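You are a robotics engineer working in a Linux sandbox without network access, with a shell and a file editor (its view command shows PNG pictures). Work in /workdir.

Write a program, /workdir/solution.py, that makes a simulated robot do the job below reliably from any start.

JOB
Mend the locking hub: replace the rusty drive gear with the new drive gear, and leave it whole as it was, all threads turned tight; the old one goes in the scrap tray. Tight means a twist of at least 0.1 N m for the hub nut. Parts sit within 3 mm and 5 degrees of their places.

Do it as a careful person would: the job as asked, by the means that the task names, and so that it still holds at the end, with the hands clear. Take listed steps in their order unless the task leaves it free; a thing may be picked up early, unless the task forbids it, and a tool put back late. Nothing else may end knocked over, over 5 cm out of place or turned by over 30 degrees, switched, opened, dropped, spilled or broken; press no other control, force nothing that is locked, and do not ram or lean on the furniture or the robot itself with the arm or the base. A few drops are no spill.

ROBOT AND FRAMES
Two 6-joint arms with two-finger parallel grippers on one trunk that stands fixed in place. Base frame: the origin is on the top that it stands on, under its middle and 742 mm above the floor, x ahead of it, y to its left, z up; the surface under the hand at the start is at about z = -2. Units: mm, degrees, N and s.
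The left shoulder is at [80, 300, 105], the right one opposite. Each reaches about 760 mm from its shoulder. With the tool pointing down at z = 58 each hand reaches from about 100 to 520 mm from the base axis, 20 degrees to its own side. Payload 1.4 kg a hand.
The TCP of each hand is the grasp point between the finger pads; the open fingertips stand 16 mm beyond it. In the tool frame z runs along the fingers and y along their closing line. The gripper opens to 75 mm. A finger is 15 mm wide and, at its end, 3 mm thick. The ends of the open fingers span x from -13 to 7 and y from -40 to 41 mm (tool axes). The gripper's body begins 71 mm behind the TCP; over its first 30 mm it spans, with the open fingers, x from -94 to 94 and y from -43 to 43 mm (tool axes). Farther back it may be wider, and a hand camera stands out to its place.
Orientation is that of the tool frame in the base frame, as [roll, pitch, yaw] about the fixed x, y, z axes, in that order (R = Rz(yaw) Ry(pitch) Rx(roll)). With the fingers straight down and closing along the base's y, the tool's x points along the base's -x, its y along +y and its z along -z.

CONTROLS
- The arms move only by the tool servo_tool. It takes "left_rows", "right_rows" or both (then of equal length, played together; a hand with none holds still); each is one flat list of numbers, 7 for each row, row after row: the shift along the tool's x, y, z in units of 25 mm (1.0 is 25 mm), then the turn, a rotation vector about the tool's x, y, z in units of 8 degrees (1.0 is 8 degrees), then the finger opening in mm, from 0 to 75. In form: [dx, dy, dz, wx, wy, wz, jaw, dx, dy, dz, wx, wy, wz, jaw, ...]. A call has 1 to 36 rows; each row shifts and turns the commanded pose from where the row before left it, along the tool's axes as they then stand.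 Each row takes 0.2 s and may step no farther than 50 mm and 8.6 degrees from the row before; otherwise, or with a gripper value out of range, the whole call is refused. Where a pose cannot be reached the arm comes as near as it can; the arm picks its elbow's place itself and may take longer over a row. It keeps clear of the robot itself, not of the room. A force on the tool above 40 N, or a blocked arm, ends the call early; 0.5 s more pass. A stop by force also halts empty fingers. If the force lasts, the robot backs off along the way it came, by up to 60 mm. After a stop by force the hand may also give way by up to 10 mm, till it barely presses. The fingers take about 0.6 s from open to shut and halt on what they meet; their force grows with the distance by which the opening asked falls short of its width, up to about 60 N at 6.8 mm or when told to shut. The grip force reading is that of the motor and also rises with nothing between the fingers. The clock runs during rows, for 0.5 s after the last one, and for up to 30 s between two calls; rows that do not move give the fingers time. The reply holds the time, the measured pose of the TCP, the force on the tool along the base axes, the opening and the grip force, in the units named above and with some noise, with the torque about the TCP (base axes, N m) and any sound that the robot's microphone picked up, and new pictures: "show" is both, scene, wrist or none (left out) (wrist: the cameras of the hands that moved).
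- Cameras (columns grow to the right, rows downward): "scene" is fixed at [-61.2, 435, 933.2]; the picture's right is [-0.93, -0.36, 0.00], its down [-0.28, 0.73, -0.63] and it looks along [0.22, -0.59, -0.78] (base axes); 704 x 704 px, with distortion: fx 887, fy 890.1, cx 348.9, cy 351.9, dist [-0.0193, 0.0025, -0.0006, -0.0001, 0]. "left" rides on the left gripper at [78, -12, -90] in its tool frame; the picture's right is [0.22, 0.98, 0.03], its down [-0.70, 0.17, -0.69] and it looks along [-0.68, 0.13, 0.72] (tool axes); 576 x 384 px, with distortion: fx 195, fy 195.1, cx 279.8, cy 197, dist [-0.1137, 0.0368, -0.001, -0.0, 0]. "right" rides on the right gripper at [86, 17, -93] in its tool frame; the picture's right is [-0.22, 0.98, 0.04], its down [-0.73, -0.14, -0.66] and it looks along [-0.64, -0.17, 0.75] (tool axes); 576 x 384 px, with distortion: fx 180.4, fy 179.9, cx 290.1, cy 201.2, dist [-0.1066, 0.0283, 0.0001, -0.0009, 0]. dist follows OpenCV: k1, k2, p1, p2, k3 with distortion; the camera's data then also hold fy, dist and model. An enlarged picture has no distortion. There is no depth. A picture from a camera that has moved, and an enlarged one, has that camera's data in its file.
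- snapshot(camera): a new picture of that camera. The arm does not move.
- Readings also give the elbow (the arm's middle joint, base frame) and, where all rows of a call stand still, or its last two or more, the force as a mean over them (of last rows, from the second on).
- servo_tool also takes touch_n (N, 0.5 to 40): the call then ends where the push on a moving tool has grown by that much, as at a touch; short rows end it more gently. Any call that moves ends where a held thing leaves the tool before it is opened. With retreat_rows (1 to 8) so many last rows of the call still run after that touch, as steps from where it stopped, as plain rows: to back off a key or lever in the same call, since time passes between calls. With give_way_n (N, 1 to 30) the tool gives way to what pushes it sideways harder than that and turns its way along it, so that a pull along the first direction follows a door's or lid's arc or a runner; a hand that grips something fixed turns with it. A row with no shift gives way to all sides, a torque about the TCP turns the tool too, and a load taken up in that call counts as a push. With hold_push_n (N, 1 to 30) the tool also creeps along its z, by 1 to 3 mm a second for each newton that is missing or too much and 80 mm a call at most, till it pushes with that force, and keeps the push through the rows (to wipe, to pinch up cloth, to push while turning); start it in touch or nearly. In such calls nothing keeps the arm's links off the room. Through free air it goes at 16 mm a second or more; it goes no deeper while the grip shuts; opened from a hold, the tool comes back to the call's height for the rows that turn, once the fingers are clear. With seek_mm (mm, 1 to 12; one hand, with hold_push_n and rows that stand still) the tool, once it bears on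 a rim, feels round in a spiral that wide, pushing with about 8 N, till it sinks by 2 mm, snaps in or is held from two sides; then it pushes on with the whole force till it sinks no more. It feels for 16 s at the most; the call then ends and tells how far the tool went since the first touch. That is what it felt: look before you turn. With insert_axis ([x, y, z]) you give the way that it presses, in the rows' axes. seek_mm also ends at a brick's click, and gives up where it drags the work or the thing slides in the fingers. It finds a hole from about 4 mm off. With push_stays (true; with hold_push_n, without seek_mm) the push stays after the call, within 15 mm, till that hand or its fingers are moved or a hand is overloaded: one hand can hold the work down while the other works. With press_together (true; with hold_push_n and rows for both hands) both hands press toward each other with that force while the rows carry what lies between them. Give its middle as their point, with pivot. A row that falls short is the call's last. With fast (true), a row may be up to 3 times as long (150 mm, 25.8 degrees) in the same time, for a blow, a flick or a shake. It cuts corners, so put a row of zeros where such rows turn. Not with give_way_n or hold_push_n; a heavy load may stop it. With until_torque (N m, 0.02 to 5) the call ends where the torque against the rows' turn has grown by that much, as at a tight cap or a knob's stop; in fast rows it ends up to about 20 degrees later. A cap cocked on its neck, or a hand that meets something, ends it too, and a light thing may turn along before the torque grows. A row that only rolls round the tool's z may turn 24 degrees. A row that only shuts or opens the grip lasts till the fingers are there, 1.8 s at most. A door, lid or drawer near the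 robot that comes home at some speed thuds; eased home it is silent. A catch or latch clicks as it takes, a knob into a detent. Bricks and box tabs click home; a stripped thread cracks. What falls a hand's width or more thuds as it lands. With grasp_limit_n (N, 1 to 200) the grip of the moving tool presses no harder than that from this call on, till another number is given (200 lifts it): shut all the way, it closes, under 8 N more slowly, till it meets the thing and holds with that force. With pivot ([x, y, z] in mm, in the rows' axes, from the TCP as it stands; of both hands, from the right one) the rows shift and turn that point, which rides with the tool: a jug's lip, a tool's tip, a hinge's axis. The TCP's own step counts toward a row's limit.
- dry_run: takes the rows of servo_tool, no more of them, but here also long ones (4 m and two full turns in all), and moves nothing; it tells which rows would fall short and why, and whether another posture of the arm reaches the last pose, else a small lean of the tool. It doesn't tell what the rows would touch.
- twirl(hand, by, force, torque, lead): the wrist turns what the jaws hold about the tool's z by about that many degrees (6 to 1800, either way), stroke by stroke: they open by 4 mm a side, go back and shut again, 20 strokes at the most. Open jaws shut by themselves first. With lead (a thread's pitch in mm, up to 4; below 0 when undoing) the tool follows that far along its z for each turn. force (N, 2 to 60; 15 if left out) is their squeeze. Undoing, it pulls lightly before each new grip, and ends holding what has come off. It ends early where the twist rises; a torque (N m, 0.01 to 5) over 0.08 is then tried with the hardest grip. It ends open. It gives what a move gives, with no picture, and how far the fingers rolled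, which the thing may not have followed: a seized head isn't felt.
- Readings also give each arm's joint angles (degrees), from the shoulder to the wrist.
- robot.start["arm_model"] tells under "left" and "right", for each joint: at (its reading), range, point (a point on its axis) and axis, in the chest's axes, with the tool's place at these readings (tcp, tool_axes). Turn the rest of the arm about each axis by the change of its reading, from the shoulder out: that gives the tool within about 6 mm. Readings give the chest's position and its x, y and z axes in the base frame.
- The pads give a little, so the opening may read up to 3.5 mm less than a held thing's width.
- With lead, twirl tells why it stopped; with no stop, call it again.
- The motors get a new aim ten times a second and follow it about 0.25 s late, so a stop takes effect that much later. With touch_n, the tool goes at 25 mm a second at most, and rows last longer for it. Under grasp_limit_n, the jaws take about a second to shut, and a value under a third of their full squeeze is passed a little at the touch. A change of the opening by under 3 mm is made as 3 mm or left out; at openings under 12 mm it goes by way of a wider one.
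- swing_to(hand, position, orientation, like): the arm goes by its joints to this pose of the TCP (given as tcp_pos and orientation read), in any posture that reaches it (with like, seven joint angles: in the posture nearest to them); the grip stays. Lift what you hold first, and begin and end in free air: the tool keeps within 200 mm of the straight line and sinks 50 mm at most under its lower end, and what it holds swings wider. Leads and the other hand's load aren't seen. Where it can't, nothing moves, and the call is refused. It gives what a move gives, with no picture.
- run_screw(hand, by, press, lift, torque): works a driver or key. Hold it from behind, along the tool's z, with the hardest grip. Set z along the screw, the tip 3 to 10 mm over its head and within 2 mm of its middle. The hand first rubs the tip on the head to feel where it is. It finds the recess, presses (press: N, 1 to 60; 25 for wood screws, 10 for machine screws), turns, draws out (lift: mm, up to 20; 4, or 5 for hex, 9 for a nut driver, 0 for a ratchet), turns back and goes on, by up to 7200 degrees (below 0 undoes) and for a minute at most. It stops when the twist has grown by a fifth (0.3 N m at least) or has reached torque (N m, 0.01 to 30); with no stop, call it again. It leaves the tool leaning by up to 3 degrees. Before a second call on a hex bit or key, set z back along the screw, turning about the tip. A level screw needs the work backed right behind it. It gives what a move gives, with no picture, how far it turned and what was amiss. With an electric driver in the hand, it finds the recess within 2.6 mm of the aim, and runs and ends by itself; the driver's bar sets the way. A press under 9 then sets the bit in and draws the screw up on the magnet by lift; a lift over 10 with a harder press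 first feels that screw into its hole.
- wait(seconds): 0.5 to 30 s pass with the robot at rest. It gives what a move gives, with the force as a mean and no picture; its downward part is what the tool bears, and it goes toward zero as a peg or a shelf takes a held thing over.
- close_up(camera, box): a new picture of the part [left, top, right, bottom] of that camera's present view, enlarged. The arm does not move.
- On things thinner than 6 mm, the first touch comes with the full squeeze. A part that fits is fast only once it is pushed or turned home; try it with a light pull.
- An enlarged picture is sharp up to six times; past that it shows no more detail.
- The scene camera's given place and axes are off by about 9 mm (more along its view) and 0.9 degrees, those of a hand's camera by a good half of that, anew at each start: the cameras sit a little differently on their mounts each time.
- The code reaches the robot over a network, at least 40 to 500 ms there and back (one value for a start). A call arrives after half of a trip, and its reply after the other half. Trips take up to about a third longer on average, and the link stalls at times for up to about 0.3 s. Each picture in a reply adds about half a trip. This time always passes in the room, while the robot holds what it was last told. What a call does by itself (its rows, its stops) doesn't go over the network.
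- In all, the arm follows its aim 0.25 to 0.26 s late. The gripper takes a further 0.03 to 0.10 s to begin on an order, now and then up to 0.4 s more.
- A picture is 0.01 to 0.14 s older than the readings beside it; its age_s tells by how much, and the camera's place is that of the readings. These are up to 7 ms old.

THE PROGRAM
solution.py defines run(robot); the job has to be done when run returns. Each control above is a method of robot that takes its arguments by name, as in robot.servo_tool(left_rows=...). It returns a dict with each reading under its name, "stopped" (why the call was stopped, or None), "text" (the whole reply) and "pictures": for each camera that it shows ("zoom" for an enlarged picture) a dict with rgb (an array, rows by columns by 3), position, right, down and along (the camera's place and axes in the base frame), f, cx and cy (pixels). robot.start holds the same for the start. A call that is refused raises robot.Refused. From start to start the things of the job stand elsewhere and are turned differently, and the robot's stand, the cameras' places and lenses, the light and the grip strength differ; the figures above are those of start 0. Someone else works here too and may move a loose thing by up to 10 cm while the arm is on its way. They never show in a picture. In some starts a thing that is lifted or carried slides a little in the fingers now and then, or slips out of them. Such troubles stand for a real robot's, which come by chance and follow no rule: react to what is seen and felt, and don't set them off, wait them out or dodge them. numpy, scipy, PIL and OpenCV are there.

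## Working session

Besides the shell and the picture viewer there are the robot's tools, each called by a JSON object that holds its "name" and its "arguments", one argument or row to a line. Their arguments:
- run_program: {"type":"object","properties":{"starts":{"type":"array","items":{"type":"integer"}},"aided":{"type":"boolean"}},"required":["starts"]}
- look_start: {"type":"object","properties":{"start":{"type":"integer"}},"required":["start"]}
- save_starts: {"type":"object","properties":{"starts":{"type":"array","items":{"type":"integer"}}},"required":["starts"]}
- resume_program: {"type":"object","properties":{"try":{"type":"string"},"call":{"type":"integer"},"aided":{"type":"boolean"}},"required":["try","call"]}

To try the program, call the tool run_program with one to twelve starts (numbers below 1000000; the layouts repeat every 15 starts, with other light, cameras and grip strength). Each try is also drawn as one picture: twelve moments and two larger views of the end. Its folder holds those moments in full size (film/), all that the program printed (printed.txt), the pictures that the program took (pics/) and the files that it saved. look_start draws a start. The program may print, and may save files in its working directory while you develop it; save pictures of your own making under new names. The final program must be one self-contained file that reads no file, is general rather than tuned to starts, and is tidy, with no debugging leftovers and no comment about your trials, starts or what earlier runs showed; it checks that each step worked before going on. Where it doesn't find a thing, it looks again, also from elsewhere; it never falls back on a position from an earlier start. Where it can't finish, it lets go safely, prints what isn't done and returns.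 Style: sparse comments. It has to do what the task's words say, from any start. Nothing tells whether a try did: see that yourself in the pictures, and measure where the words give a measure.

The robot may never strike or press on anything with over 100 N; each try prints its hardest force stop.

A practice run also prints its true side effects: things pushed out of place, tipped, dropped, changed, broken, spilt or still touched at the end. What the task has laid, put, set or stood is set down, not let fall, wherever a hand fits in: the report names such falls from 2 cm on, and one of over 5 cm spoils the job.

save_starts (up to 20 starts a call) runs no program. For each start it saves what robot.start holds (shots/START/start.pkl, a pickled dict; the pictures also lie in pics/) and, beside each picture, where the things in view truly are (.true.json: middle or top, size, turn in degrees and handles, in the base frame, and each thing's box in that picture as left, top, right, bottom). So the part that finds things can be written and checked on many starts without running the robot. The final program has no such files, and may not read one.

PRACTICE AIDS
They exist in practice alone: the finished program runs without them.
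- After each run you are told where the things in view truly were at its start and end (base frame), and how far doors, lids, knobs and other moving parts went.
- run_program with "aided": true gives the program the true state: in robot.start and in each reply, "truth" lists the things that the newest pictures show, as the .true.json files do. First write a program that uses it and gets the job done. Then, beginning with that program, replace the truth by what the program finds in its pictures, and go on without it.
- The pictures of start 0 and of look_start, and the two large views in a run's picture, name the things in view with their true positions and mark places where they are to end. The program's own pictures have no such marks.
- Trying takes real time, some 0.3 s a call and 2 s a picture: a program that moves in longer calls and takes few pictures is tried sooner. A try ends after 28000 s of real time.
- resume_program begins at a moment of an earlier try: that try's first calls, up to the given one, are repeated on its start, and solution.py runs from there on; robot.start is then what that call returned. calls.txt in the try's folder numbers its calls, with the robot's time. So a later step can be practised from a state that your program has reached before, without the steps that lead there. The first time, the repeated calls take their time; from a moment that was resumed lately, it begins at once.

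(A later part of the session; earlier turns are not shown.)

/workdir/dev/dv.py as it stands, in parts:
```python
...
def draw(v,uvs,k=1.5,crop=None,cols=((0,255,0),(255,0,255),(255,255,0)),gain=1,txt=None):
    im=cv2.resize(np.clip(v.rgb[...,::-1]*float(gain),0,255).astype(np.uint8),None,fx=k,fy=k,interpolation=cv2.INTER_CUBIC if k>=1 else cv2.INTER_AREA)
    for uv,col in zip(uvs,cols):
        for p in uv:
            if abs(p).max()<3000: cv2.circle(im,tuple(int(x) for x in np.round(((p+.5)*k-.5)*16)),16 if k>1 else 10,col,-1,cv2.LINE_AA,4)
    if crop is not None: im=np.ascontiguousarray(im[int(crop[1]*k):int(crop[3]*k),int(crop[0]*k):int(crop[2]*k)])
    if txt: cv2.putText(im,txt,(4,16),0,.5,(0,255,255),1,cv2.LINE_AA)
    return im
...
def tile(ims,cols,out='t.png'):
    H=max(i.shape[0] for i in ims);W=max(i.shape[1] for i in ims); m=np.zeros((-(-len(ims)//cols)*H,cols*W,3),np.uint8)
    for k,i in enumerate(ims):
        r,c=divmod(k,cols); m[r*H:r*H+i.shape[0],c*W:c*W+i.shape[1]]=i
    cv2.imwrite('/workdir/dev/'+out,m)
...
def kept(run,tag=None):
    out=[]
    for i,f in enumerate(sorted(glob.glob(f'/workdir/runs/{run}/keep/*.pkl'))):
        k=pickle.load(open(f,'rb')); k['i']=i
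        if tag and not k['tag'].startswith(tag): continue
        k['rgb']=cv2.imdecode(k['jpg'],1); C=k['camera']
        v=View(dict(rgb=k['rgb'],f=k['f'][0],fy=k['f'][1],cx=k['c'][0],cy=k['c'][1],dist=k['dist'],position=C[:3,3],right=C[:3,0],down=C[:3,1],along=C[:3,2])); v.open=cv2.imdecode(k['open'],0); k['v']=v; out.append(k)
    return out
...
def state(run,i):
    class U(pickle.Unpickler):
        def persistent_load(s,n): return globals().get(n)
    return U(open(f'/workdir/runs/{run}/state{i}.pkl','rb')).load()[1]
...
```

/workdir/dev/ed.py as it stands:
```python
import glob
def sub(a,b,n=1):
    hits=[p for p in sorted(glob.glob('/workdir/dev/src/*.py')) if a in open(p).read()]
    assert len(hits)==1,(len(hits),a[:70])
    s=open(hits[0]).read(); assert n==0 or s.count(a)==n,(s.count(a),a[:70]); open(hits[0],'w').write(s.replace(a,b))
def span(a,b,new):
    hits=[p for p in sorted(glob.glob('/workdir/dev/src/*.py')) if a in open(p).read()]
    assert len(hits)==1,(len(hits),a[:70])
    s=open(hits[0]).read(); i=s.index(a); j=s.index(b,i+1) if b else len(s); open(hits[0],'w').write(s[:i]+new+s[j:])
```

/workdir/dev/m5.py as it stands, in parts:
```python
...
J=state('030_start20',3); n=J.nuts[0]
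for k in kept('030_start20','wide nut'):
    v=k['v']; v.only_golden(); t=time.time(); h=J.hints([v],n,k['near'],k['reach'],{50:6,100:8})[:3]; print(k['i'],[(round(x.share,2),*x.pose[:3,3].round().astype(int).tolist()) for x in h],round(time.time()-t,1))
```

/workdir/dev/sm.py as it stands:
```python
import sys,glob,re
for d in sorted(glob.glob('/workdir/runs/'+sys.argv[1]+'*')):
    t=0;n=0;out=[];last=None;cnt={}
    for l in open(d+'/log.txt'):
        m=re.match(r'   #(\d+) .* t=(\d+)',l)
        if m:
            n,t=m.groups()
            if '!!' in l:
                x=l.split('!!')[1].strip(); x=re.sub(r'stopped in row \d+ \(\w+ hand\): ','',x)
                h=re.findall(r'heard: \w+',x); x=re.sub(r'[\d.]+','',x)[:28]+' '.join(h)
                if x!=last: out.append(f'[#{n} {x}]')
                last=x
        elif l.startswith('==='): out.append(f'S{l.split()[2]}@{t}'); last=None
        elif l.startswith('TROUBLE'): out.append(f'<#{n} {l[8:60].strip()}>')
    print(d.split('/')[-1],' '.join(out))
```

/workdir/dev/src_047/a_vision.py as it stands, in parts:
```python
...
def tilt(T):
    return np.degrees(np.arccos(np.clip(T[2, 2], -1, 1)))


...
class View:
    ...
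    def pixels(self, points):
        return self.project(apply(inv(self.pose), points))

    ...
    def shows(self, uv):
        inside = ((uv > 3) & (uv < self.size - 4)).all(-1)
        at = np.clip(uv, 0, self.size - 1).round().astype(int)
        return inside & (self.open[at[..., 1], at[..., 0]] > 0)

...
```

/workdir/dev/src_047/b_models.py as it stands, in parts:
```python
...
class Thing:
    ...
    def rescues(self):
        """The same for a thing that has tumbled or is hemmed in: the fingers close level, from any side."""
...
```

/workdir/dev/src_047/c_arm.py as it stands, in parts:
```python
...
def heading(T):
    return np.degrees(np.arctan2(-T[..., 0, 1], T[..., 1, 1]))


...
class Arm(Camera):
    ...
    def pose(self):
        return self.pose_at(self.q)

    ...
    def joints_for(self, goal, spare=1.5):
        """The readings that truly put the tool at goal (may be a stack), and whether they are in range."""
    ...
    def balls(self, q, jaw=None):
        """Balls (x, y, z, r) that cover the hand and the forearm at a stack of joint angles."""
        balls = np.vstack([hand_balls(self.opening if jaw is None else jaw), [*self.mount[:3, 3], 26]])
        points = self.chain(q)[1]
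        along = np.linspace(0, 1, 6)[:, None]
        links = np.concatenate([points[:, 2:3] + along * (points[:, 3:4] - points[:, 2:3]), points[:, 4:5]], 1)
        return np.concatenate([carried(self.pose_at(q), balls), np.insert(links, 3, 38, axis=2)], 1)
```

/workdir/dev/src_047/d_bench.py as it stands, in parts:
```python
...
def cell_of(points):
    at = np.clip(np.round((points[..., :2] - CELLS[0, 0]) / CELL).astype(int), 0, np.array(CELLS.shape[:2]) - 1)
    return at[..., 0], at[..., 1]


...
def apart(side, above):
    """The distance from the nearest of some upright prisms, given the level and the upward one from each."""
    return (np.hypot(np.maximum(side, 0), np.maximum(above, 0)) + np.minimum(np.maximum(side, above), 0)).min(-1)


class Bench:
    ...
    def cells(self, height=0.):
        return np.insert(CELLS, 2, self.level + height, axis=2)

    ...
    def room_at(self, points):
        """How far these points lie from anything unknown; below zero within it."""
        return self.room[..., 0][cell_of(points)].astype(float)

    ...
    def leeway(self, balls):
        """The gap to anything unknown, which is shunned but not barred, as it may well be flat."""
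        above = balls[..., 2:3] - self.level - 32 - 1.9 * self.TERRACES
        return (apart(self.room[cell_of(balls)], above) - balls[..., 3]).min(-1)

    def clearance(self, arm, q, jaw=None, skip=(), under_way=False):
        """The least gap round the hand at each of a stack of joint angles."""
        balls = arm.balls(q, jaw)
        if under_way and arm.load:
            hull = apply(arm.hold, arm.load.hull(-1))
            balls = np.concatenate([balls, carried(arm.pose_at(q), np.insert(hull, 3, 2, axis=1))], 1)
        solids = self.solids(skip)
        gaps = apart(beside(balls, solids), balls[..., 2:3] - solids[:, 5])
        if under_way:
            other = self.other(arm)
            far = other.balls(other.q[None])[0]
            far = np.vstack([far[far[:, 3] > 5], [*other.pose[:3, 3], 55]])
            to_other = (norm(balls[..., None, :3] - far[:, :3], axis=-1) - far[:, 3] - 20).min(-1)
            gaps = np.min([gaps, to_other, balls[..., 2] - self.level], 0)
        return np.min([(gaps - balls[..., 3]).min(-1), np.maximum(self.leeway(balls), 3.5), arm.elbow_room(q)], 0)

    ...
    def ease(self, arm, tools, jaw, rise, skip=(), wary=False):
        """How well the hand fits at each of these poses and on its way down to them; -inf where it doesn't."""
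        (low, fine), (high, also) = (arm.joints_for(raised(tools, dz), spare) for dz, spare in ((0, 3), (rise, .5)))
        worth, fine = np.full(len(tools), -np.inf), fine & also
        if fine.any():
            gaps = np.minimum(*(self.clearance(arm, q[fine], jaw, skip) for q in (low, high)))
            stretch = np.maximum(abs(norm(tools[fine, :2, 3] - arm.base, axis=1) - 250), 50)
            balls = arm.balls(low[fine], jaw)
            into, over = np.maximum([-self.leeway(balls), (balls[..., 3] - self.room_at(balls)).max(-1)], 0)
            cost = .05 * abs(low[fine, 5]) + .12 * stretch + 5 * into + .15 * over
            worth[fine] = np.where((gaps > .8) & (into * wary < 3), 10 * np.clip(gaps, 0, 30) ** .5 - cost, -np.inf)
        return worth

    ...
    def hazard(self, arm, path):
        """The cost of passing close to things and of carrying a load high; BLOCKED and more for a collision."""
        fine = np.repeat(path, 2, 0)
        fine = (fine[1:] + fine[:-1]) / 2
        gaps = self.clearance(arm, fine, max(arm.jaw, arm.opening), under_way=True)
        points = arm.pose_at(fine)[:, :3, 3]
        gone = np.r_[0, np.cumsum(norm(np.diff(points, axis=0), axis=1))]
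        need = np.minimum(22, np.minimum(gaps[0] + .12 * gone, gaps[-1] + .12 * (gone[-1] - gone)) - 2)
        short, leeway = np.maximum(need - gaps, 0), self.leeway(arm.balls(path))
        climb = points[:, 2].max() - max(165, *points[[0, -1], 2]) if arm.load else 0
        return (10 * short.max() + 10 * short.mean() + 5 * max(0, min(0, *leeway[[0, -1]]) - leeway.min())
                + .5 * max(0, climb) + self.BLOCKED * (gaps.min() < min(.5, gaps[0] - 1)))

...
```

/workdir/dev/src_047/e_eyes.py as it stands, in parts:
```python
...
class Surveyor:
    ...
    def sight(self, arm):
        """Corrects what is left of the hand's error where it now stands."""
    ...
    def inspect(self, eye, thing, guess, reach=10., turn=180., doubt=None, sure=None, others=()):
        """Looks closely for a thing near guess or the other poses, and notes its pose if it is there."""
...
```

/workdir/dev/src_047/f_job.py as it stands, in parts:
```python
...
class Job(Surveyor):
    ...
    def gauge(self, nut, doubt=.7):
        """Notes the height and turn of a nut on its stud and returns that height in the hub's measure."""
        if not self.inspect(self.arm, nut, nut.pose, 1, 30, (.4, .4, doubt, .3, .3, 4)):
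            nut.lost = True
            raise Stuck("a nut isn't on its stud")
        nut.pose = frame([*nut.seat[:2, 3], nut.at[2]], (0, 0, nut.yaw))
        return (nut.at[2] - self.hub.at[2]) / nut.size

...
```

{"name": "run_program", "arguments": {
  "starts": [113,125,150,151,152,153,154,156,157,159],
  "aided": true
}}

```text
start 113: the program ran to its end; ended at 1820 s after 1162 calls; force stops 0; side effects: none; picture: runs/047_start113/film.png
truly, at the start (base frame, mm): new drive gear middle [-17.0, 118.0, 1.0], turned -81.0 degrees; hub cap middle [192.0, -42.0, 74.0], turned -78.0 degrees; hub nut middle [218.0, -36.0, 96.0], turned -144.0 degrees; hub nut middle [161.0, -18.0, 96.0], turned -6.0 degrees; hub nut middle [173.0, -76.0, 97.0], turned -97.0 degrees; washer rest middle [275.0, 204.0, 3.0], turned 148.0 degrees; brake cleaner can middle [476.0, 548.0, 93.0], turned -84.0 degrees; scrap tray middle [194.0, -428.0, 5.0], turned -91.0 degrees; brake cleaner can cap middle [476.0, 548.0, 189.0], turned -84.0 degrees; leaflet middle [490.0, 26.0, 124.0], turned -92.0 degrees; wheel studs box middle [676.0, -455.0, 18.0], turned -55.0 degrees; oxygen sensor box middle [678.0, 566.0, 19.0], turned 87.0 degrees
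truly, at the end (base frame, mm): new drive gear middle [184.0, -44.0, 56.0], turned 132.0 degrees; hub cap middle [192.0, -42.0, 74.0], turned -78.0 degrees; hub nut middle [218.0, -36.0, 95.0], turned -127.0 degrees; hub nut middle [161.0, -18.0, 95.0], turned 16.0 degrees; hub nut middle [173.0, -76.0, 95.0], turned -50.0 degrees; rusty drive gear middle [210.0, -429.0, 5.0], turned -103.0 degrees; scrap top [194.0, -428.0, -5.0], turned -91.0 degrees; scrap tray middle [194.0, -428.0, 5.0], turned -91.0 degrees; washer rest middle [275.0, 204.0, 3.0], turned 148.0 degrees; brake cleaner can middle [476.0, 548.0, 93.0], turned -84.0 degrees; leaflet middle [490.0, 26.0, 124.0], turned -92.0 degrees

start 125: the program ran to its end; ended at 1757 s after 1006 calls; force stops 0; side effects: none; picture: runs/047_start125/film.png
truly, at the start (base frame, mm): new drive gear middle [146.0, 47.0, 0.0], turned -63.0 degrees; hub cap middle [183.0, -156.0, 76.0], turned -88.0 degrees; hub nut middle [211.0, -155.0, 98.0], turned -167.0 degrees; hub nut middle [156.0, -126.0, 99.0], turned 77.0 degrees; hub nut middle [158.0, -188.0, 97.0], turned -88.0 degrees; scrap top [288.0, -534.0, -6.0], turned -51.0 degrees; brake cleaner can middle [563.0, 375.0, 96.0], turned -51.0 degrees; brake cleaner can cap middle [563.0, 375.0, 195.0], turned -51.0 degrees; leaflet middle [478.0, -140.0, 130.0], turned -91.0 degrees; scrap tray middle [288.0, -534.0, 5.0], turned -51.0 degrees; washer rest middle [280.0, 38.0, 2.0], turned -117.0 degrees; oxygen sensor box middle [742.0, 426.0, 19.0], turned 100.0 degrees
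truly, at the end (base frame, mm): new drive gear middle [175.0, -157.0, 57.0], turned -177.0 degrees; hub cap middle [183.0, -156.0, 76.0], turned -88.0 degrees; hub nut middle [211.0, -155.0, 97.0], turned 163.0 degrees; hub nut middle [156.0, -126.0, 97.0], turned -2.0 degrees; hub nut middle [158.0, -188.0, 97.0], turned 157.0 degrees; rusty drive gear middle [274.0, -534.0, 5.0], turned -106.0 degrees; scrap top [288.0, -534.0, -6.0], turned -51.0 degrees; scrap tray middle [288.0, -534.0, 5.0], turned -51.0 degrees; brake cleaner can middle [563.0, 375.0, 96.0], turned -51.0 degrees; leaflet middle [478.0, -140.0, 130.0], turned -91.0 degrees; washer rest middle [280.0, 38.0, 2.0], turned -117.0 degrees

start 150: the program ran to its end; ended at 2073 s after 1123 calls; force stops 0; side effects: none; picture: runs/047_start150/film.png
truly, at the start (base frame, mm): new drive gear middle [131.0, -8.0, 8.0], turned -134.0 degrees; hub cap middle [184.0, -167.0, 83.0], turned -95.0 degrees; hub nut middle [211.0, -169.0, 106.0], turned -41.0 degrees; hub nut middle [161.0, -134.0, 105.0], turned -137.0 degrees; hub nut middle [156.0, -195.0, 105.0], turned -49.0 degrees; scrap top [239.0, -418.0, 2.0], turned -100.0 degrees; brake cleaner can middle [576.0, 336.0, 91.0], turned -70.0 degrees; leaflet middle [492.0, -107.0, 128.0], turned -90.0 degrees; scrap tray middle [239.0, -418.0, 13.0], turned -100.0 degrees; washer rest middle [306.0, -22.0, 10.0], turned -119.0 degrees; oxygen sensor box middle [787.0, 283.0, 27.0], turned 107.0 degrees
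truly, at the end (base frame, mm): new drive gear middle [176.0, -166.0, 64.0], turned 116.0 degrees; hub cap middle [184.0, -166.0, 83.0], turned -95.0 degrees; hub nut middle [211.0, -169.0, 104.0], turned -6.0 degrees; hub nut middle [161.0, -134.0, 104.0], turned 24.0 degrees; hub nut middle [156.0, -195.0, 104.0], turned -131.0 degrees; rusty drive gear middle [254.0, -437.0, 12.0], turned -94.0 degrees; scrap top [239.0, -418.0, 2.0], turned -100.0 degrees; scrap tray middle [239.0, -418.0, 13.0], turned -100.0 degrees; brake cleaner can cap middle [576.0, 336.0, 179.0], turned -70.0 degrees; brake cleaner can middle [576.0, 336.0, 91.0], turned -70.0 degrees; leaflet middle [492.0, -107.0, 128.0], turned -90.0 degrees; washer rest middle [306.0, -22.0, 10.0], turned -119.0 degrees

start 151: the program ran to its end; ended at 1889 s after 1084 calls; force stops 0; side effects: none; picture: runs/047_start151/film.png
truly, at the start (base frame, mm): new drive gear middle [203.0, -135.0, 6.0], turned 111.0 degrees; hub cap middle [134.0, 50.0, 86.0], turned 82.0 degrees; hub nut middle [105.0, 54.0, 109.0], turned 142.0 degrees; hub nut middle [156.0, 14.0, 107.0], turned 82.0 degrees; hub nut middle [165.0, 78.0, 108.0], turned -47.0 degrees; scrap top [250.0, 434.0, -1.0], turned 105.0 degrees; scrap tray middle [250.0, 434.0, 9.0], turned 105.0 degrees; washer rest middle [9.0, -175.0, 8.0], turned 32.0 degrees
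truly, at the end (base frame, mm): hub cap middle [134.0, 49.0, 86.0], turned 82.0 degrees; hub nut middle [165.0, 78.0, 107.0], turned 73.0 degrees; rusty drive gear middle [229.0, 427.0, 10.0], turned -143.0 degrees; scrap top [250.0, 434.0, -1.0], turned 105.0 degrees; scrap tray middle [250.0, 434.0, 9.0], turned 105.0 degrees

start 152: the program ran to its end; ended at 1891 s after 965 calls; force stops 0; side effects: lh rest was pushed out of place; picture: runs/047_start152/film.png
truly, at the start (base frame, mm): new drive gear middle [160.0, 332.0, 6.0], turned -132.0 degrees; hub cap middle [207.0, 119.0, 87.0], turned -94.0 degrees; hub nut middle [237.0, 117.0, 111.0], turned 12.0 degrees; hub nut middle [182.0, 154.0, 110.0], turned 168.0 degrees; hub nut middle [177.0, 88.0, 110.0], turned 126.0 degrees; scrap top [167.0, -122.0, -1.0], turned -132.0 degrees; washer rest middle [323.0, 320.0, 8.0], turned -101.0 degrees; leaflet middle [479.0, 114.0, 138.0], turned -94.0 degrees; wheel studs box middle [575.0, -390.0, 21.0], turned -93.0 degrees; scrap tray middle [167.0, -122.0, 9.0], turned -132.0 degrees; headlamp bulb box middle [757.0, -342.0, 46.0], turned 135.0 degrees
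truly, at the end (base frame, mm): hub cap middle [207.0, 120.0, 87.0], turned -94.0 degrees; hub nut middle [237.0, 117.0, 109.0], turned -28.0 degrees; hub nut middle [182.0, 154.0, 109.0], turned -83.0 degrees; hub nut middle [177.0, 88.0, 109.0], turned -96.0 degrees; washer rest middle [320.0, 328.0, 13.0], turned -88.0 degrees; scrap tray middle [167.0, -122.0, 9.0], turned -132.0 degrees; leaflet middle [479.0, 114.0, 138.0], turned -94.0 degrees; wheel studs box middle [575.0, -390.0, 21.0], turned -93.0 degrees

start 153: the program ran to its end; ended at 1825 s after 1097 calls; force stops 0; side effects: none; picture: runs/047_start153/film.png
truly, at the start (base frame, mm): new drive gear middle [-31.0, 105.0, 8.0], turned -101.0 degrees; hub cap middle [173.0, -36.0, 92.0], turned -80.0 degrees; hub nut middle [204.0, -31.0, 117.0], turned 115.0 degrees; hub nut middle [139.0, -7.0, 117.0], turned 3.0 degrees; hub nut middle [151.0, -75.0, 116.0], turned 11.0 degrees; scrap top [267.0, -374.0, 0.0], turned -35.0 degrees; scrap tray middle [267.0, -374.0, 10.0], turned -35.0 degrees; washer rest middle [237.0, 207.0, 10.0], turned -111.0 degrees; brake cleaner can middle [455.0, 524.0, 95.0], turned -26.0 degrees; brake cleaner can cap middle [455.0, 524.0, 188.0], turned -26.0 degrees; leaflet middle [471.0, 7.0, 127.0], turned -76.0 degrees; wheel studs box middle [656.0, -433.0, 21.0], turned -66.0 degrees
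truly, at the end (base frame, mm): new drive gear middle [164.0, -37.0, 71.0], turned 10.0 degrees; hub cap middle [173.0, -36.0, 92.0], turned -81.0 degrees; hub nut middle [204.0, -31.0, 115.0], turned -66.0 degrees; hub nut middle [139.0, -7.0, 115.0], turned -47.0 degrees; hub nut middle [151.0, -75.0, 115.0], turned -54.0 degrees; rusty drive gear middle [244.0, -398.0, 12.0], turned -89.0 degrees; scrap top [267.0, -374.0, 0.0], turned -35.0 degrees; scrap tray middle [267.0, -374.0, 11.0], turned -35.0 degrees; washer rest middle [237.0, 207.0, 10.0], turned -111.0 degrees; brake cleaner can middle [455.0, 524.0, 95.0], turned -26.0 degrees

start 154: the program ran to its end; ended at 1685 s after 1002 calls; force stops 0; side effects: none; picture: runs/047_start154/film.png
truly, at the start (base frame, mm): new drive gear middle [145.0, 40.0, 7.0], turned -103.0 degrees; hub cap middle [153.0, -127.0, 92.0], turned -95.0 degrees; hub nut middle [184.0, -130.0, 118.0], turned -153.0 degrees; hub nut middle [128.0, -90.0, 116.0], turned 78.0 degrees; hub nut middle [121.0, -159.0, 115.0], turned -95.0 degrees; scrap top [117.0, -516.0, 0.0], turned -86.0 degrees; leaflet middle [435.0, -210.0, 136.0], turned -93.0 degrees; brake cleaner can middle [557.0, 425.0, 96.0], turned -106.0 degrees; brake cleaner can cap middle [557.0, 425.0, 189.0], turned -106.0 degrees; scrap tray middle [117.0, -516.0, 10.0], turned -86.0 degrees; washer rest middle [273.0, 19.0, 10.0], turned -118.0 degrees; wheel studs box middle [429.0, -666.0, 21.0], turned -86.0 degrees; oxygen sensor box middle [791.0, 308.0, 25.0], turned 13.0 degrees
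truly, at the end (base frame, mm): new drive gear middle [144.0, -126.0, 71.0], turned -125.0 degrees; hub cap middle [153.0, -127.0, 92.0], turned -96.0 degrees; hub nut middle [184.0, -130.0, 115.0], turned 129.0 degrees; hub nut middle [128.0, -90.0, 115.0], turned -30.0 degrees; hub nut middle [121.0, -159.0, 115.0], turned -64.0 degrees; rusty drive gear middle [140.0, -513.0, 11.0], turned 108.0 degrees; scrap top [117.0, -516.0, 0.0], turned -86.0 degrees; scrap tray middle [117.0, -516.0, 10.0], turned -86.0 degrees; leaflet middle [435.0, -210.0, 136.0], turned -93.0 degrees; brake cleaner can middle [557.0, 425.0, 96.0], turned -106.0 degrees; wheel studs box middle [429.0, -666.0, 21.0], turned -86.0 degrees; washer rest middle [273.0, 19.0, 10.0], turned -118.0 degrees

start 156: the program ran to its end; ended at 2064 s after 1304 calls; force stops 0; side effects: none; picture: runs/047_start156/film.png
truly, at the start (base frame, mm): new drive gear middle [263.0, -11.0, 9.0], turned 129.0 degrees; hub cap middle [96.0, 95.0, 87.0], turned 82.0 degrees; hub nut middle [68.0, 100.0, 110.0], turned -45.0 degrees; hub nut middle [118.0, 60.0, 108.0], turned 82.0 degrees; hub nut middle [127.0, 123.0, 108.0], turned 82.0 degrees; scrap top [227.0, 474.0, 3.0], turned 138.0 degrees; scrap tray middle [227.0, 474.0, 13.0], turned 138.0 degrees
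truly, at the end (base frame, mm): hub cap middle [96.0, 95.0, 87.0], turned 82.0 degrees; hub nut middle [68.0, 99.0, 108.0], turned 43.0 degrees; hub nut middle [118.0, 60.0, 108.0], turned 132.0 degrees; hub nut middle [127.0, 123.0, 108.0], turned 82.0 degrees; rusty drive gear middle [231.0, 487.0, 13.0], turned -131.0 degrees; scrap top [227.0, 474.0, 3.0], turned 138.0 degrees; scrap tray middle [227.0, 474.0, 13.0], turned 138.0 degrees; washer rest middle [-55.0, -113.0, 11.0], turned 67.0 degrees

start 157: the program ran to its end; ended at 1943 s after 1045 calls; force stops 0; side effects: none; picture: runs/047_start157/film.png
truly, at the start (base frame, mm): new drive gear middle [52.0, 112.0, 6.0], turned -116.0 degrees; hub cap middle [191.0, -65.0, 87.0], turned -90.0 degrees; hub nut middle [220.0, -65.0, 110.0], turned 106.0 degrees; hub nut middle [163.0, -32.0, 111.0], turned 30.0 degrees; hub nut middle [163.0, -98.0, 112.0], turned -115.0 degrees; scrap top [167.0, -488.0, -1.0], turned -96.0 degrees; leaflet middle [445.0, -171.0, 136.0], turned -102.0 degrees; brake cleaner can middle [554.0, 438.0, 92.0], turned -104.0 degrees; brake cleaner can cap middle [554.0, 438.0, 183.0], turned -104.0 degrees; washer rest middle [283.0, 98.0, 8.0], turned -116.0 degrees; scrap tray middle [167.0, -488.0, 8.0], turned -96.0 degrees; wheel studs box middle [536.0, -609.0, 21.0], turned -126.0 degrees; oxygen sensor box middle [797.0, 466.0, 26.0], turned 84.0 degrees
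truly, at the end (base frame, mm): new drive gear middle [182.0, -65.0, 67.0], turned 0.0 degrees; hub cap middle [190.0, -65.0, 87.0], turned -90.0 degrees; hub nut middle [220.0, -65.0, 110.0], turned -168.0 degrees; hub nut middle [163.0, -32.0, 110.0], turned -96.0 degrees; hub nut middle [163.0, -98.0, 110.0], turned -160.0 degrees; rusty drive gear middle [142.0, -490.0, 10.0], turned 110.0 degrees; scrap top [167.0, -488.0, -1.0], turned -96.0 degrees; scrap tray middle [167.0, -488.0, 8.0], turned -96.0 degrees; leaflet middle [445.0, -171.0, 136.0], turned -102.0 degrees; brake cleaner can cap middle [554.0, 438.0, 183.0], turned -104.0 degrees; brake cleaner can middle [554.0, 438.0, 92.0], turned -104.0 degrees; washer rest middle [283.0, 98.0, 8.0], turned -116.0 degrees; wheel studs box middle [536.0, -609.0, 21.0], turned -126.0 degrees

start 159: the program ran to its end; ended at 1888 s after 1129 calls; force stops 0; side effects: none; picture: runs/047_start159/film.png
truly, at the start (base frame, mm): new drive gear middle [133.0, -9.0, 2.0], turned -100.0 degrees; hub cap middle [190.0, -121.0, 76.0], turned -87.0 degrees; hub nut middle [216.0, -120.0, 98.0], turned -147.0 degrees; hub nut middle [163.0, -93.0, 96.0], turned -87.0 degrees; hub nut middle [166.0, -153.0, 97.0], turned -124.0 degrees; scrap top [274.0, -542.0, -3.0], turned -124.0 degrees; leaflet middle [480.0, -166.0, 123.0], turned -78.0 degrees; brake cleaner can middle [564.0, 396.0, 98.0], turned -29.0 degrees; brake cleaner can cap middle [564.0, 396.0, 198.0], turned -29.0 degrees; washer rest middle [279.0, 115.0, 4.0], turned -109.0 degrees; scrap tray middle [274.0, -542.0, 7.0], turned -124.0 degrees; wheel studs box middle [613.0, -656.0, 16.0], turned -100.0 degrees
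truly, at the end (base frame, mm): new drive gear middle [182.0, -122.0, 58.0], turned -176.0 degrees; hub cap middle [189.0, -121.0, 76.0], turned -87.0 degrees; hub nut middle [216.0, -120.0, 96.0], turned -58.0 degrees; hub nut middle [163.0, -93.0, 96.0], turned -32.0 degrees; hub nut middle [166.0, -153.0, 96.0], turned -160.0 degrees; rusty drive gear middle [246.0, -538.0, 7.0], turned -115.0 degrees; scrap top [274.0, -542.0, -3.0], turned -124.0 degrees; scrap tray middle [274.0, -542.0, 7.0], turned -124.0 degrees; brake cleaner can middle [564.0, 396.0, 98.0], turned -29.0 degrees; leaflet middle [480.0, -166.0, 123.0], turned -78.0 degrees; washer rest middle [279.0, 115.0, 4.0], turned -109.0 degrees
```

```bash
cd /workdir/dev; python3 sm.py 047 | sed -E 's/ \[#[0-9]+ the torque grew by the amoun\]//g; s/ S[0-9]+@[0-9]+//g' | cut -c1-420; grep -E "^(discern|picked|TROUBLE|park |lowered|===)|thud" ../runs/047_start152/log.txt | sed -E 's/\[ *[-0-9. ]+\] (\[ *[-0-9. ]+\] [0-9])/\1/; s/ +/ /g; s/ o=.* j=/ j=/' | cut -c1-140 | head -70; tail -3 ../runs/047_start152/printed.txt
```

```text
047_start113 [#419 the held thing left the tool] <#419 Stuck('the cap slipped out of the fingers') [('remov>
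047_start125
047_start150 <#503 Stuck("the hand can't get at the spring") [('install>
047_start151
047_start152 [#531 the held thing left the toolheard: thud] <#531 Stuck('the nut slipped out of the fingers') [('faste>
047_start153
047_start154
047_start156
047_start157
047_start159 <#167 Stuck("a nut isn't on its stud") [('remove', 1696),> <#214 Stuck("a nut isn't on its stud") [('remove', 1696),>
=== step 0 begins after call 0 cpu 0 rss 135
discern new gear left 0.64 [168.13 338.64 3.64] 1.42 ('T', [160.0, 332.0, 6.0], -132.0, 0)
=== step 1 begins after call 70 cpu 18 rss 271
=== step 2 begins after call 70 cpu 18 rss 271
park nut [272. 432.] 0
lowered -1.53
=== step 3 begins after call 139 cpu 23 rss 271
park nut [224. 492.] 0
lowered -0.51
=== step 4 begins after call 209 cpu 27 rss 271
park nut [164. 528.] 0
lowered 0.65
=== step 5 begins after call 291 cpu 33 rss 271
picked cap 12.2 12.38
park cap [320. 528.] 0
lowered 2.01
=== step 6 begins after call 318 cpu 38 rss 271
picked spring 39.2 40.25
park spring [200. 420.] 0
lowered 0.52
=== step 7 begins after call 342 cpu 41 rss 271
picked rusty gear 47.0 47.48
lowered 2.75
=== step 8 begins after call 372 cpu 43 rss 271
picked new gear 47.4 47.48
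lowered -0.51
=== step 9 begins after call 422 cpu 47 rss 271
picked spring 39.2 40.25
lowered 0.18
=== step 10 begins after call 461 cpu 50 rss 271
picked cap 12.2 12.38
lowered -0.16
=== step 11 begins after call 518 cpu 56 rss 271
picked nut 12.6 13.0
 #531 se l 19 t=1037 p=250.0,316.0,203.8 j=0.0 g=1.0 !! stopped in row 7 (left hand): the held thing left the tool; the commanded pose is no
TROUBLE Stuck('the nut slipped out of the fingers') [('fasten', 1872), ('install', 1755), ('travel', 1108), ('go', 1102), ('lead', 1098), ('
discern nut left 0.49 [286.62 328.73 6.81] 103.46 ('T', [277.0, 322.0, 3.0], 21.0, 103)
discern nut left 0.49 [286. 328.66 8.05] 103.69 ('T', [277.0, 322.0, 3.0], 21.0, 103)
picked nut 16.6 15.96
park nut [212.76 380.91] 0
lowered -0.54
discern nut left 0.73 [214.18 385.22 3.26] 0.68 ('T', [202.0, 382.0, 1.0], 99.0, 0)
picked nut 12.6 13.0
lowered 0.49
=== step 12 begins after call 695 cpu 70 rss 271
picked nut 12.9 13.0
lowered -0.77
=== step 13 begins after call 830 cpu 76 rss 271
picked nut 12.9 13.0
lowered 0.83
=== step 14 begins after call 964 cpu 82 rss 271
=== step 15 begins after call 965 cpu 82 rss 271
```

View /workdir/runs/047_start152/film.png

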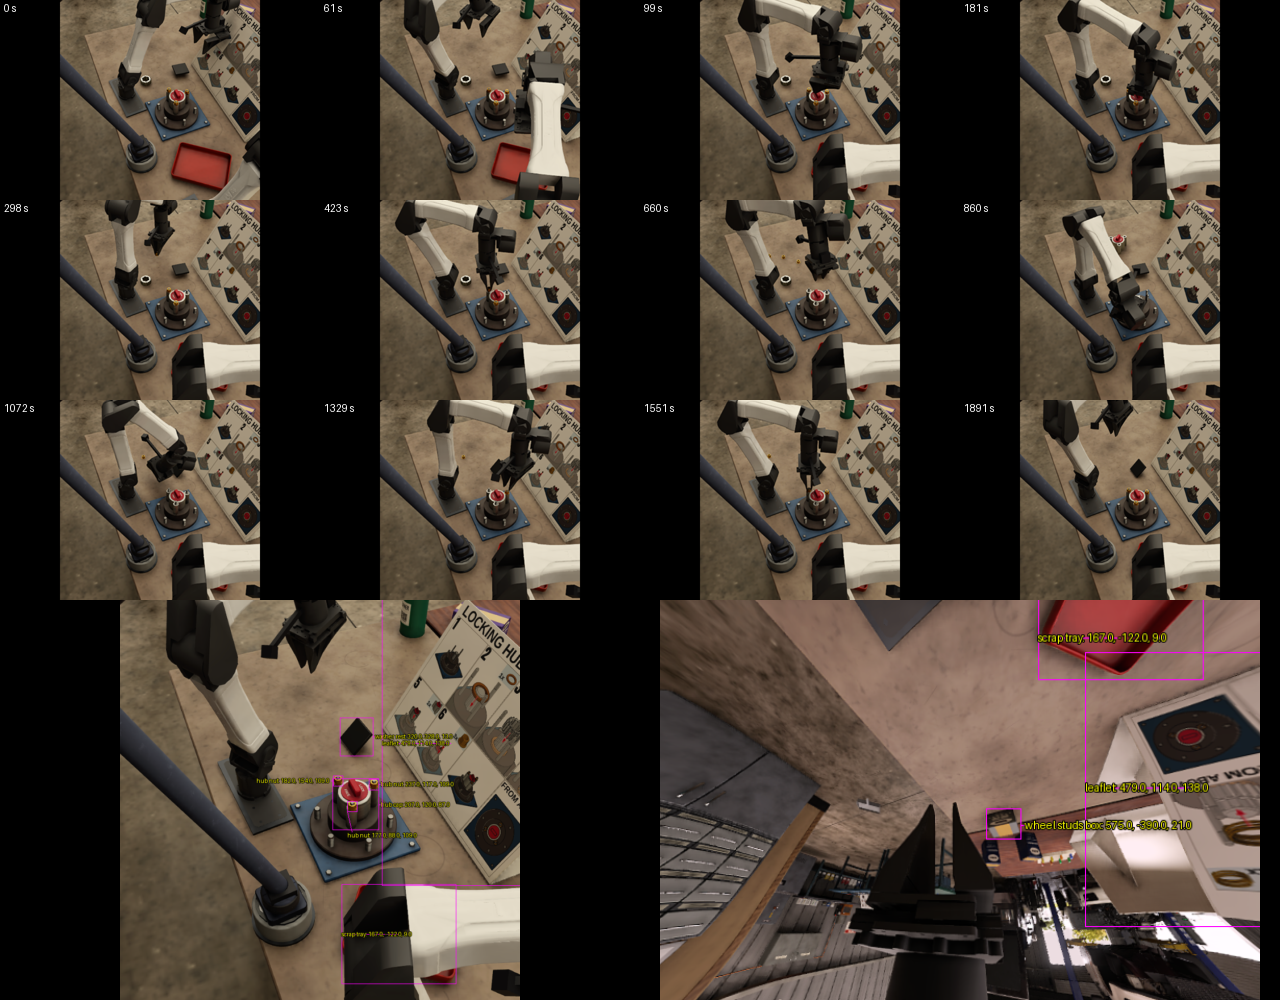

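```bash
cd /workdir/dev; cat > c14.py <<'E'
from dv import *
last=None; ims=[]
K=kept('047_start152')
for k in K:
    tr=[(t['centre'],t['yaw'],t['tilt'],t['size']) for t in k['truth'] if t['name']=='washer rest']
    if tr and tr!=last: print(k['i'],k['call'],k['tag'],tr); last=tr
    if 531<=k['call']<=565: ims.append(draw(k['v'],[],k=380/k['v'].size.max(),txt=f"{k['call']} {k['tag']}"))
tile(ims[:10],5)
E
python3 c14.py; grep -A42 "^TROUBLE" ../runs/047_start152/log.txt | grep -v "#miss" | sed -E 's/ T=.* j=/ j=/' | cut -c1-140 | tail -28
```

```text
0 34 hub [([323.0, 320.0, 8.0], -101.0, 180, [62.0, 62.0, 26.0])]
108 540 nut [([326.0, 322.0, 8.0], -98.0, 180, [62.0, 62.0, 26.0])]
109 546 nut [([320.0, 328.0, 13.0], -88.0, 135, [62.0, 62.0, 26.0])]
discern nut left 0.49 [289.83 328.04   3.27] [286.62 328.73   6.81] 103.46 ('T', [277.0, 322.0, 3.0], 21.0, 103)
discern nut left 0.49 [289.19 327.89   7.88] [286.   328.66   8.05] 103.69 ('T', [277.0, 322.0, 3.0], 21.0, 103)
   #535 se l 13  t=1046 p=272.1,323.3,56.1 o=-176.3,32.9,-154.6 F=1.1,0.5,0.7 j=30.0 g=0.1
inspect nut left 0.48 [ 3.2  -2.6  -0.37 -0.26  0.6  -2.69]
   #537 se l 5  t=1048 p=275.4,319.1,24.0 o=-176.6,32.4,-154.3 F=-0.6,-0.1,1.2 j=30.0 g=0.1
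   #538 se l 2  t=1049 p=275.7,319.5,24.8 o=-176.8,32.7,-154.1 F=-0.6,1.1,0.3 j=30.0 g=0.1
   #539 se l 2  t=1051 p=276.1,320.4,26.5 o=-176.5,33.3,-153.9 F=0.7,-0.3,1.7 j=30.0 g=0.1
inspect nut left 0.48 [ 0.14 -0.59  0.61  1.03 -0.54 -0.2 ]
   #541 se l 3  t=1053 p=274.0,318.4,8.4 o=-176.8,32.2,-154.8 F=0.8,0.9,0.9 j=30.0 g=0.0
   #542 se l 2  t=1054 p=274.0,318.9,8.4 o=-176.6,32.8,-154.6 F=0.9,1.0,-0.4 j=30.0 g=0.0
   #543 se l 2  t=1056 p=274.8,320.6,8.5 o=-176.8,33.0,-155.0 F=-0.2,-0.8,-0.5 j=30.0 g=0.2
   #544 se l 1 grasp_=40 t=1058 p=274.9,320.5,8.5 o=-176.6,32.9,-154.8 F=-0.2,-1.2,-0.9 j=16.6 g=33.0
picked nut 16.6 15.96
   #545 se l 9  t=1060 p=274.8,319.8,49.8 o=-176.5,33.1,-154.9 F=0.3,1.0,-1.5 j=16.6 g=31.8
inspect nut left 0.64 [-0.21 -0.06 -0.77  1.51  3.47 -1.54]
   #547 se l 34  t=1072 p=198.5,376.0,55.5 o=-175.6,-35.7,103.1 F=-0.2,0.4,0.5 j=16.6 g=32.4
park nut [212.76 380.91] 0
inspect nut left 0.56 [-0.08 -0.25 -0.48  0.12  0.38 -0.1 ]
   #550 se l 5  t=1075 p=199.4,377.0,24.1 o=-175.6,-35.8,102.8 F=-0.4,-0.2,0.7 j=16.6 g=32.4
   #551 se l 3  t=1077 p=200.0,377.1,20.5 o=-175.7,-35.8,102.8 F=0.5,-0.7,1.0 j=16.6 g=32.6
   #552 se l 3  t=1078 p=200.4,376.7,16.2 o=-175.6,-35.7,102.7 F=-0.2,0.2,0.8 j=16.6 g=31.5
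   #553 se l 3  t=1080 p=200.3,379.0,15.1 o=-175.4,-36.9,102.2 F=-0.9,0.4,2.7 j=16.6 g=33.8
   #554 se l 3  t=1081 p=200.7,381.1,14.6 o=-175.7,-38.0,101.9 F=0.2,0.5,4.1 j=16.6 g=32.6
lowered -0.54
   #555 se l 3  t=1083 p=201.1,381.6,15.0 o=-175.8,-38.2,101.8 F=-1.0,-0.1,0.3 j=16.6 g=33.1
   #556 se l 1 grasp_=200 t=1084 p=200.4,381.7,15.3 o=-175.6,-38.3,101.6 F=-0.9,0.6,-0.6 j=28.9 g=0.2
   #557 se l 6  t=1086 p=201.2,381.2,57.6 o=-175.5,-38.3,101.6 F=0.3,0.3,-0.5 j=28.9 g=0.0
discern nut left 0.73 [211.69 386.07   3.27] [214.18 385.22   3.26] 0.68 ('T', [202.0, 382.0, 1.0], 99.0, 0)
```

View /workdir/dev/t.png

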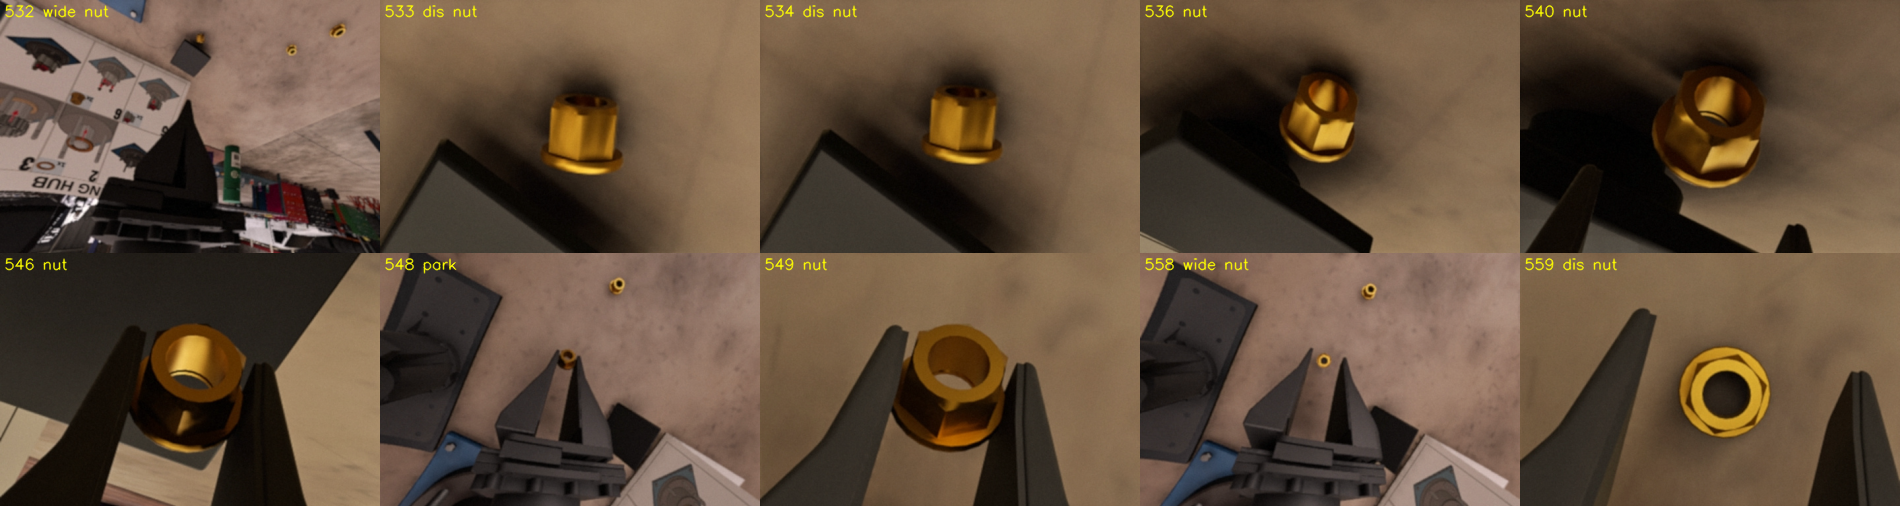

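```bash
cd /workdir/dev; cat > c15.py <<'E'
from dv import *
run='047_start152'; j=state(run,11); arm=j.arm; b=j.bench; t=j.nuts[0]
k=[k for k in kept(run,'dis nut')][1]; t.pose=k['fit']
R=[]
for g,w,m in t.rescues():
    T=(t.pose@g)[None]; e=b.ease(arm,T,w+14,42,[t])[0]
    if e>-np.inf: R.append((round(m+e),round(m),round(e),round(tilt(g)),heading(T[0]).round(),round(w),b.leeway(arm.balls(arm.joints_for(T)[0],w+14)).round(1)[0]))
for r in sorted(R)[::-1][:14]: print(*r)
E
python3 c15.py; grep -B8 -A4 "^TROUBLE" ../runs/047_start150/log.txt | grep -v "#miss" | sed -E 's/ T=.* j=/ j=/' | cut -c1-150; grep -E "^inspect spring" ../runs/047_start150/log.txt;  grep -B3 -A5 "^TROUBLE" ../runs/047_start159/log.txt | grep -v "#miss" | sed -E 's/ T=.* j=/ j=/' | cut -c1-150
```

```text
-183 -158 -25 112 21.0 16 -5.0
-217 -178 -39 103 21.0 16 -9.0
-262 -199 -63 94 21.0 16 -13.4
-298 -270 -28 76 111.0 11 -6.6
-299 -279 -20 76 111.0 11 -5.0
-309 -288 -21 77 111.0 11 -5.0
-319 -297 -22 78 111.0 11 -5.0
-326 -306 -20 79 111.0 11 -5.0
-327 -306 -21 79 -69.0 11 -5.0
-329 -279 -50 76 111.0 11 -10.2
-329 -279 -50 76 -69.0 11 -9.8
-336 -288 -48 77 -69.0 11 -10.0
-336 -297 -39 78 -69.0 11 -8.3
-345 -220 -126 85 21.0 16 -26.0
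seated [-1.14  0.19 -0.2  -0.09 -0.28  0.12] ('T', [176.0, -166.0, 64.0], 116.0, 0)
   #502 se r 5  t=962 p=176.0,-168.5,143.9 o=179.7,-2.3,178.4 F=-0.7,-0.2,-0.4 j=53.4 g=0.1
=== step 9 begins after call 502 cpu 39 rss 264
   #503 se r 18  t=966 p=331.7,-188.2,59.2 o=178.2,1.1,-74.6 F=0.2,0.6,0.2 j=50.3 g=0.1
inspect spring right 0.0 [ 0.  0.  0.  0.  0. -0.]
discern spring right 0.82 [361.18 -95.04   9.56] [361.46 -93.64   8.55] 0.53 ('T', [359.0, -100.0, 6.0], 3.0, 0)
TROUBLE Stuck("the hand can't get at the spring") [('install', 1753), ('fetch', 1689), ('pick', 1514)]
   #507 se r 1 grasp_=200 t=970 p=332.3,-188.5,57.4 o=178.4,0.9,-74.5 F=-0.6,-1.0,0.8 j=58.3 g=0.1
   #508 se r 11  t=973 p=335.7,-189.4,131.1 o=178.2,0.9,-74.6 F=-0.3,0.5,-0.4 j=58.3 g=0.1
   #509 se r 15  t=977 p=287.9,-24.5,194.4 o=172.7,21.0,-147.8 F=1.6,0.5,0.5 j=75.0 g=0.1
inspect spring right 0.66 [ 0.01  0.09  0.1   0.04 -0.09  0.26]
inspect spring right 0.59 [-0.14  0.81  0.38  0.14  0.05  0.2 ]
inspect spring right 0.69 [ 0.33 -0.01  0.3   0.19  0.38 -0.82]
inspect spring right 0.8 [ 0.02 -0.04 -0.13  0.01  0.02 -0.08]
inspect spring right 0.76 [0.32 0.57 0.2  0.05 0.07 0.29]
inspect spring right 0.0 [ 0.  0.  0.  0.  0. -0.]
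inspect spring right 0.81 [-1.16  1.04 -0.93  0.17  0.17  0.08]
inspect spring right 0.71 [1.55 0.52 0.   0.32 0.54 0.11]
inspect spring right 0.74 [-1.69 -0.04  0.88 -0.42 -0.54  0.04]
inspect spring right 0.66 [ 0.01  0.02  0.04  0.01 -0.12  0.03]
inspect spring right 0.76 [ 1.4  -0.61 -0.13 -0.04  0.16  0.29]
inspect spring right 0.71 [-1.75  2.32 -1.44  0.23  0.39 -0.13]
inspect spring right 0.65 [-0.8   0.05 -0.13 -0.02 -0.12  0.41]
inspect spring right 0.7 [-0.43  0.94  0.56  0.1  -0.2  -1.16]
inspect spring right 0.72 [ 0.07 -0.1   0.03 -0.26  0.11 -0.35]
inspect spring right 0.71 [-0.04  0.07 -0.03  0.08 -0.28  1.04]
inspect spring right 0.71 [ 0.01  0.01 -0.02 -0.    0.05 -0.17]
inspect spring right 0.62 [ 0.86 -0.46  0.04  0.39  0.18  0.09]
   #167 se r 10 fast=True t=318 p=159.5,-85.1,130.8 o=-179.8,2.1,-115.4 F=-0.7,-1.8,-0.6 j=23.3 g=0.0
inspect nut right 0.19 [ -1.43   1.67   0.29   0.06  -0.04 -11.97]
TROUBLE Stuck("a nut isn't on its stud") [('remove', 1696), ('unscrew', 1855), ('take_nut', 1835), ('gauge', 1818)]
behold right 0.8 0.79 [-0.7   4.11 -0.01  0.79  0.15  0.04]
inspect nut right 0.56 [-0.06  0.14 -0.22  0.09  0.02  0.54]
   #172 se r 2  t=320 p=158.1,-82.9,131.5 o=179.7,2.3,-115.3 F=-0.8,-0.6,-1.7 j=23.3 g=0.1
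behold right 0.8 0.78 [ 0.18  0.29  0.18  0.01 -0.08 -0.01]
--
   #214 se r 19 fast=True t=400 p=161.1,-84.7,134.9 o=177.3,-0.6,128.9 F=0.2,-0.9,0.4 j=23.3 g=0.1
inspect nut right 0.16 [ 1.18 -1.27 -0.68 -0.01  0.04 14.1 ]
TROUBLE Stuck("a nut isn't on its stud") [('remove', 1696), ('unscrew', 1855), ('take_nut', 1835), ('gauge', 1818)]
behold right 0.87 0.85 [-4.05  0.67 -1.14  0.2   0.66 -0.01]
inspect nut right 0.71 [-0.01  0.03  0.5   0.29  0.01 -0.28]
   #219 se r 2  t=402 p=158.8,-84.9,133.5 o=177.8,-1.0,128.8 F=0.2,0.7,0.0 j=23.3 g=0.1
behold right 0.87 0.86 [-0.27  0.43 -0.03  0.12  0.14 -0.03]
```

```bash
cd /workdir/dev; cat > e48.py <<'E'
from ed import *
sub('''        """The gap to anything unknown, which is shunned but not barred, as it may well be flat."""
        above = balls[..., 2:3] - self.level - 32 - 1.9 * self.TERRACES
        return (apart(self.room[cell_of(balls)], above) - balls[..., 3]).min(-1)
''','''        """Each ball's gap to anything unknown, which is shunned but not barred, as it may well be flat."""
        above = balls[..., 2:3] - self.level - 32 - 1.9 * self.TERRACES
        return apart(self.room[cell_of(balls)], above) - balls[..., 3]
''')
sub("np.maximum(self.leeway(balls), 3.5)","np.maximum(self.leeway(balls).min(-1), 3.5)")
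sub("self.leeway(arm.balls(path))\n","self.leeway(arm.balls(path)).min(-1)\n")
sub('''            into, over = np.maximum([-self.leeway(balls), (balls[..., 3] - self.room_at(balls)).max(-1)], 0)
            cost = .05 * abs(low[fine, 5]) + .12 * stretch + 5 * into + .15 * over
''','''            depths = np.maximum(-self.leeway(balls), 0)
            into, over = depths.max(-1), np.maximum(balls[..., 3] - self.room_at(balls), 0).max(-1)
            cost = .05 * abs(low[fine, 5]) + .12 * stretch + 5 * into + 2 * depths.sum(-1) + .15 * over
''')
sub('''        if not self.inspect(self.arm, nut, nut.pose, 1, 30, (.4, .4, doubt, .3, .3, 4)):
            nut.lost = True
''','''        for _ in range(2):
            if self.inspect(self.arm, nut, nut.pose, 1, 30, (.4, .4, doubt, .3, .3, 4)):
                break
            self.sight(self.arm)
        else:
            nut.lost = True
''')
E
python3 e48.py; sed -i 's/b.leeway(arm.balls(arm.joints_for(T)\[0\],w+14)).round(1)\[0\]/np.minimum(b.leeway(arm.balls(arm.joints_for(T)[0],w+14)),0).sum().round(1)/' c15.py; cat >> c15.py <<'E'
i,jx=cell_of(t.at); print((b.room[i-4:i+22,jx-14:jx+12,0]<0).astype(int).__str__().replace(' ','').replace('0','.'))
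v=kept(run,'wide nut')[0]['v']; uv=v.pixels(b.cells()[b.room[...,0]<0]); cv2.imwrite('t.png',draw(v,[uv[v.shows(uv)]],k=4,crop=(200,10,400,150)))
E
python3 c15.py
```

```text
-270 -158 -113 112 21.0 16 -43.9
-359 -297 -62 78 111.0 11 -20.0
-366 -306 -60 79 111.0 11 -20.0
-369 -288 -81 77 111.0 11 -30.0
-384 -279 -105 76 111.0 11 -42.3
-393 -178 -215 103 21.0 16 -87.8
-423 -270 -153 76 111.0 11 -62.4
-428 -306 -122 79 -69.0 11 -50.3
-521 -297 -224 78 -69.0 11 -92.4
-522 -279 -243 76 111.0 11 -96.9
-626 -288 -338 77 -69.0 11 -144.9
-628 -199 -429 94 21.0 16 -182.9
-628 -288 -340 77 111.0 11 -130.3
-669 -279 -390 76 -69.0 11 -170.2
[[..........................]
[..........................]
[..........................]
[..........................]
[..........................]
[.....1111.................]
[....11111111..............]
[...1111111111111..........]
[...111111111111111111.....]
[...111111111111111111.....]
[...111111111111111111.....]
[...111111111111111111.....]
[...111111111111111111.....]
[..1111111111111111111.....]
[..1111111111111111111.....]
[..111111111111111111......]
[..111111111111111111......]
[..111111111111111111......]
[...11111111111111111......]
[....1111111111111111......]
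[....1111111111111111......]
[....1111111111111111......]
[....111111111111111.......]
[.....11111111111111.......]
[..........111111111.......]
[...............1111.......]]
```

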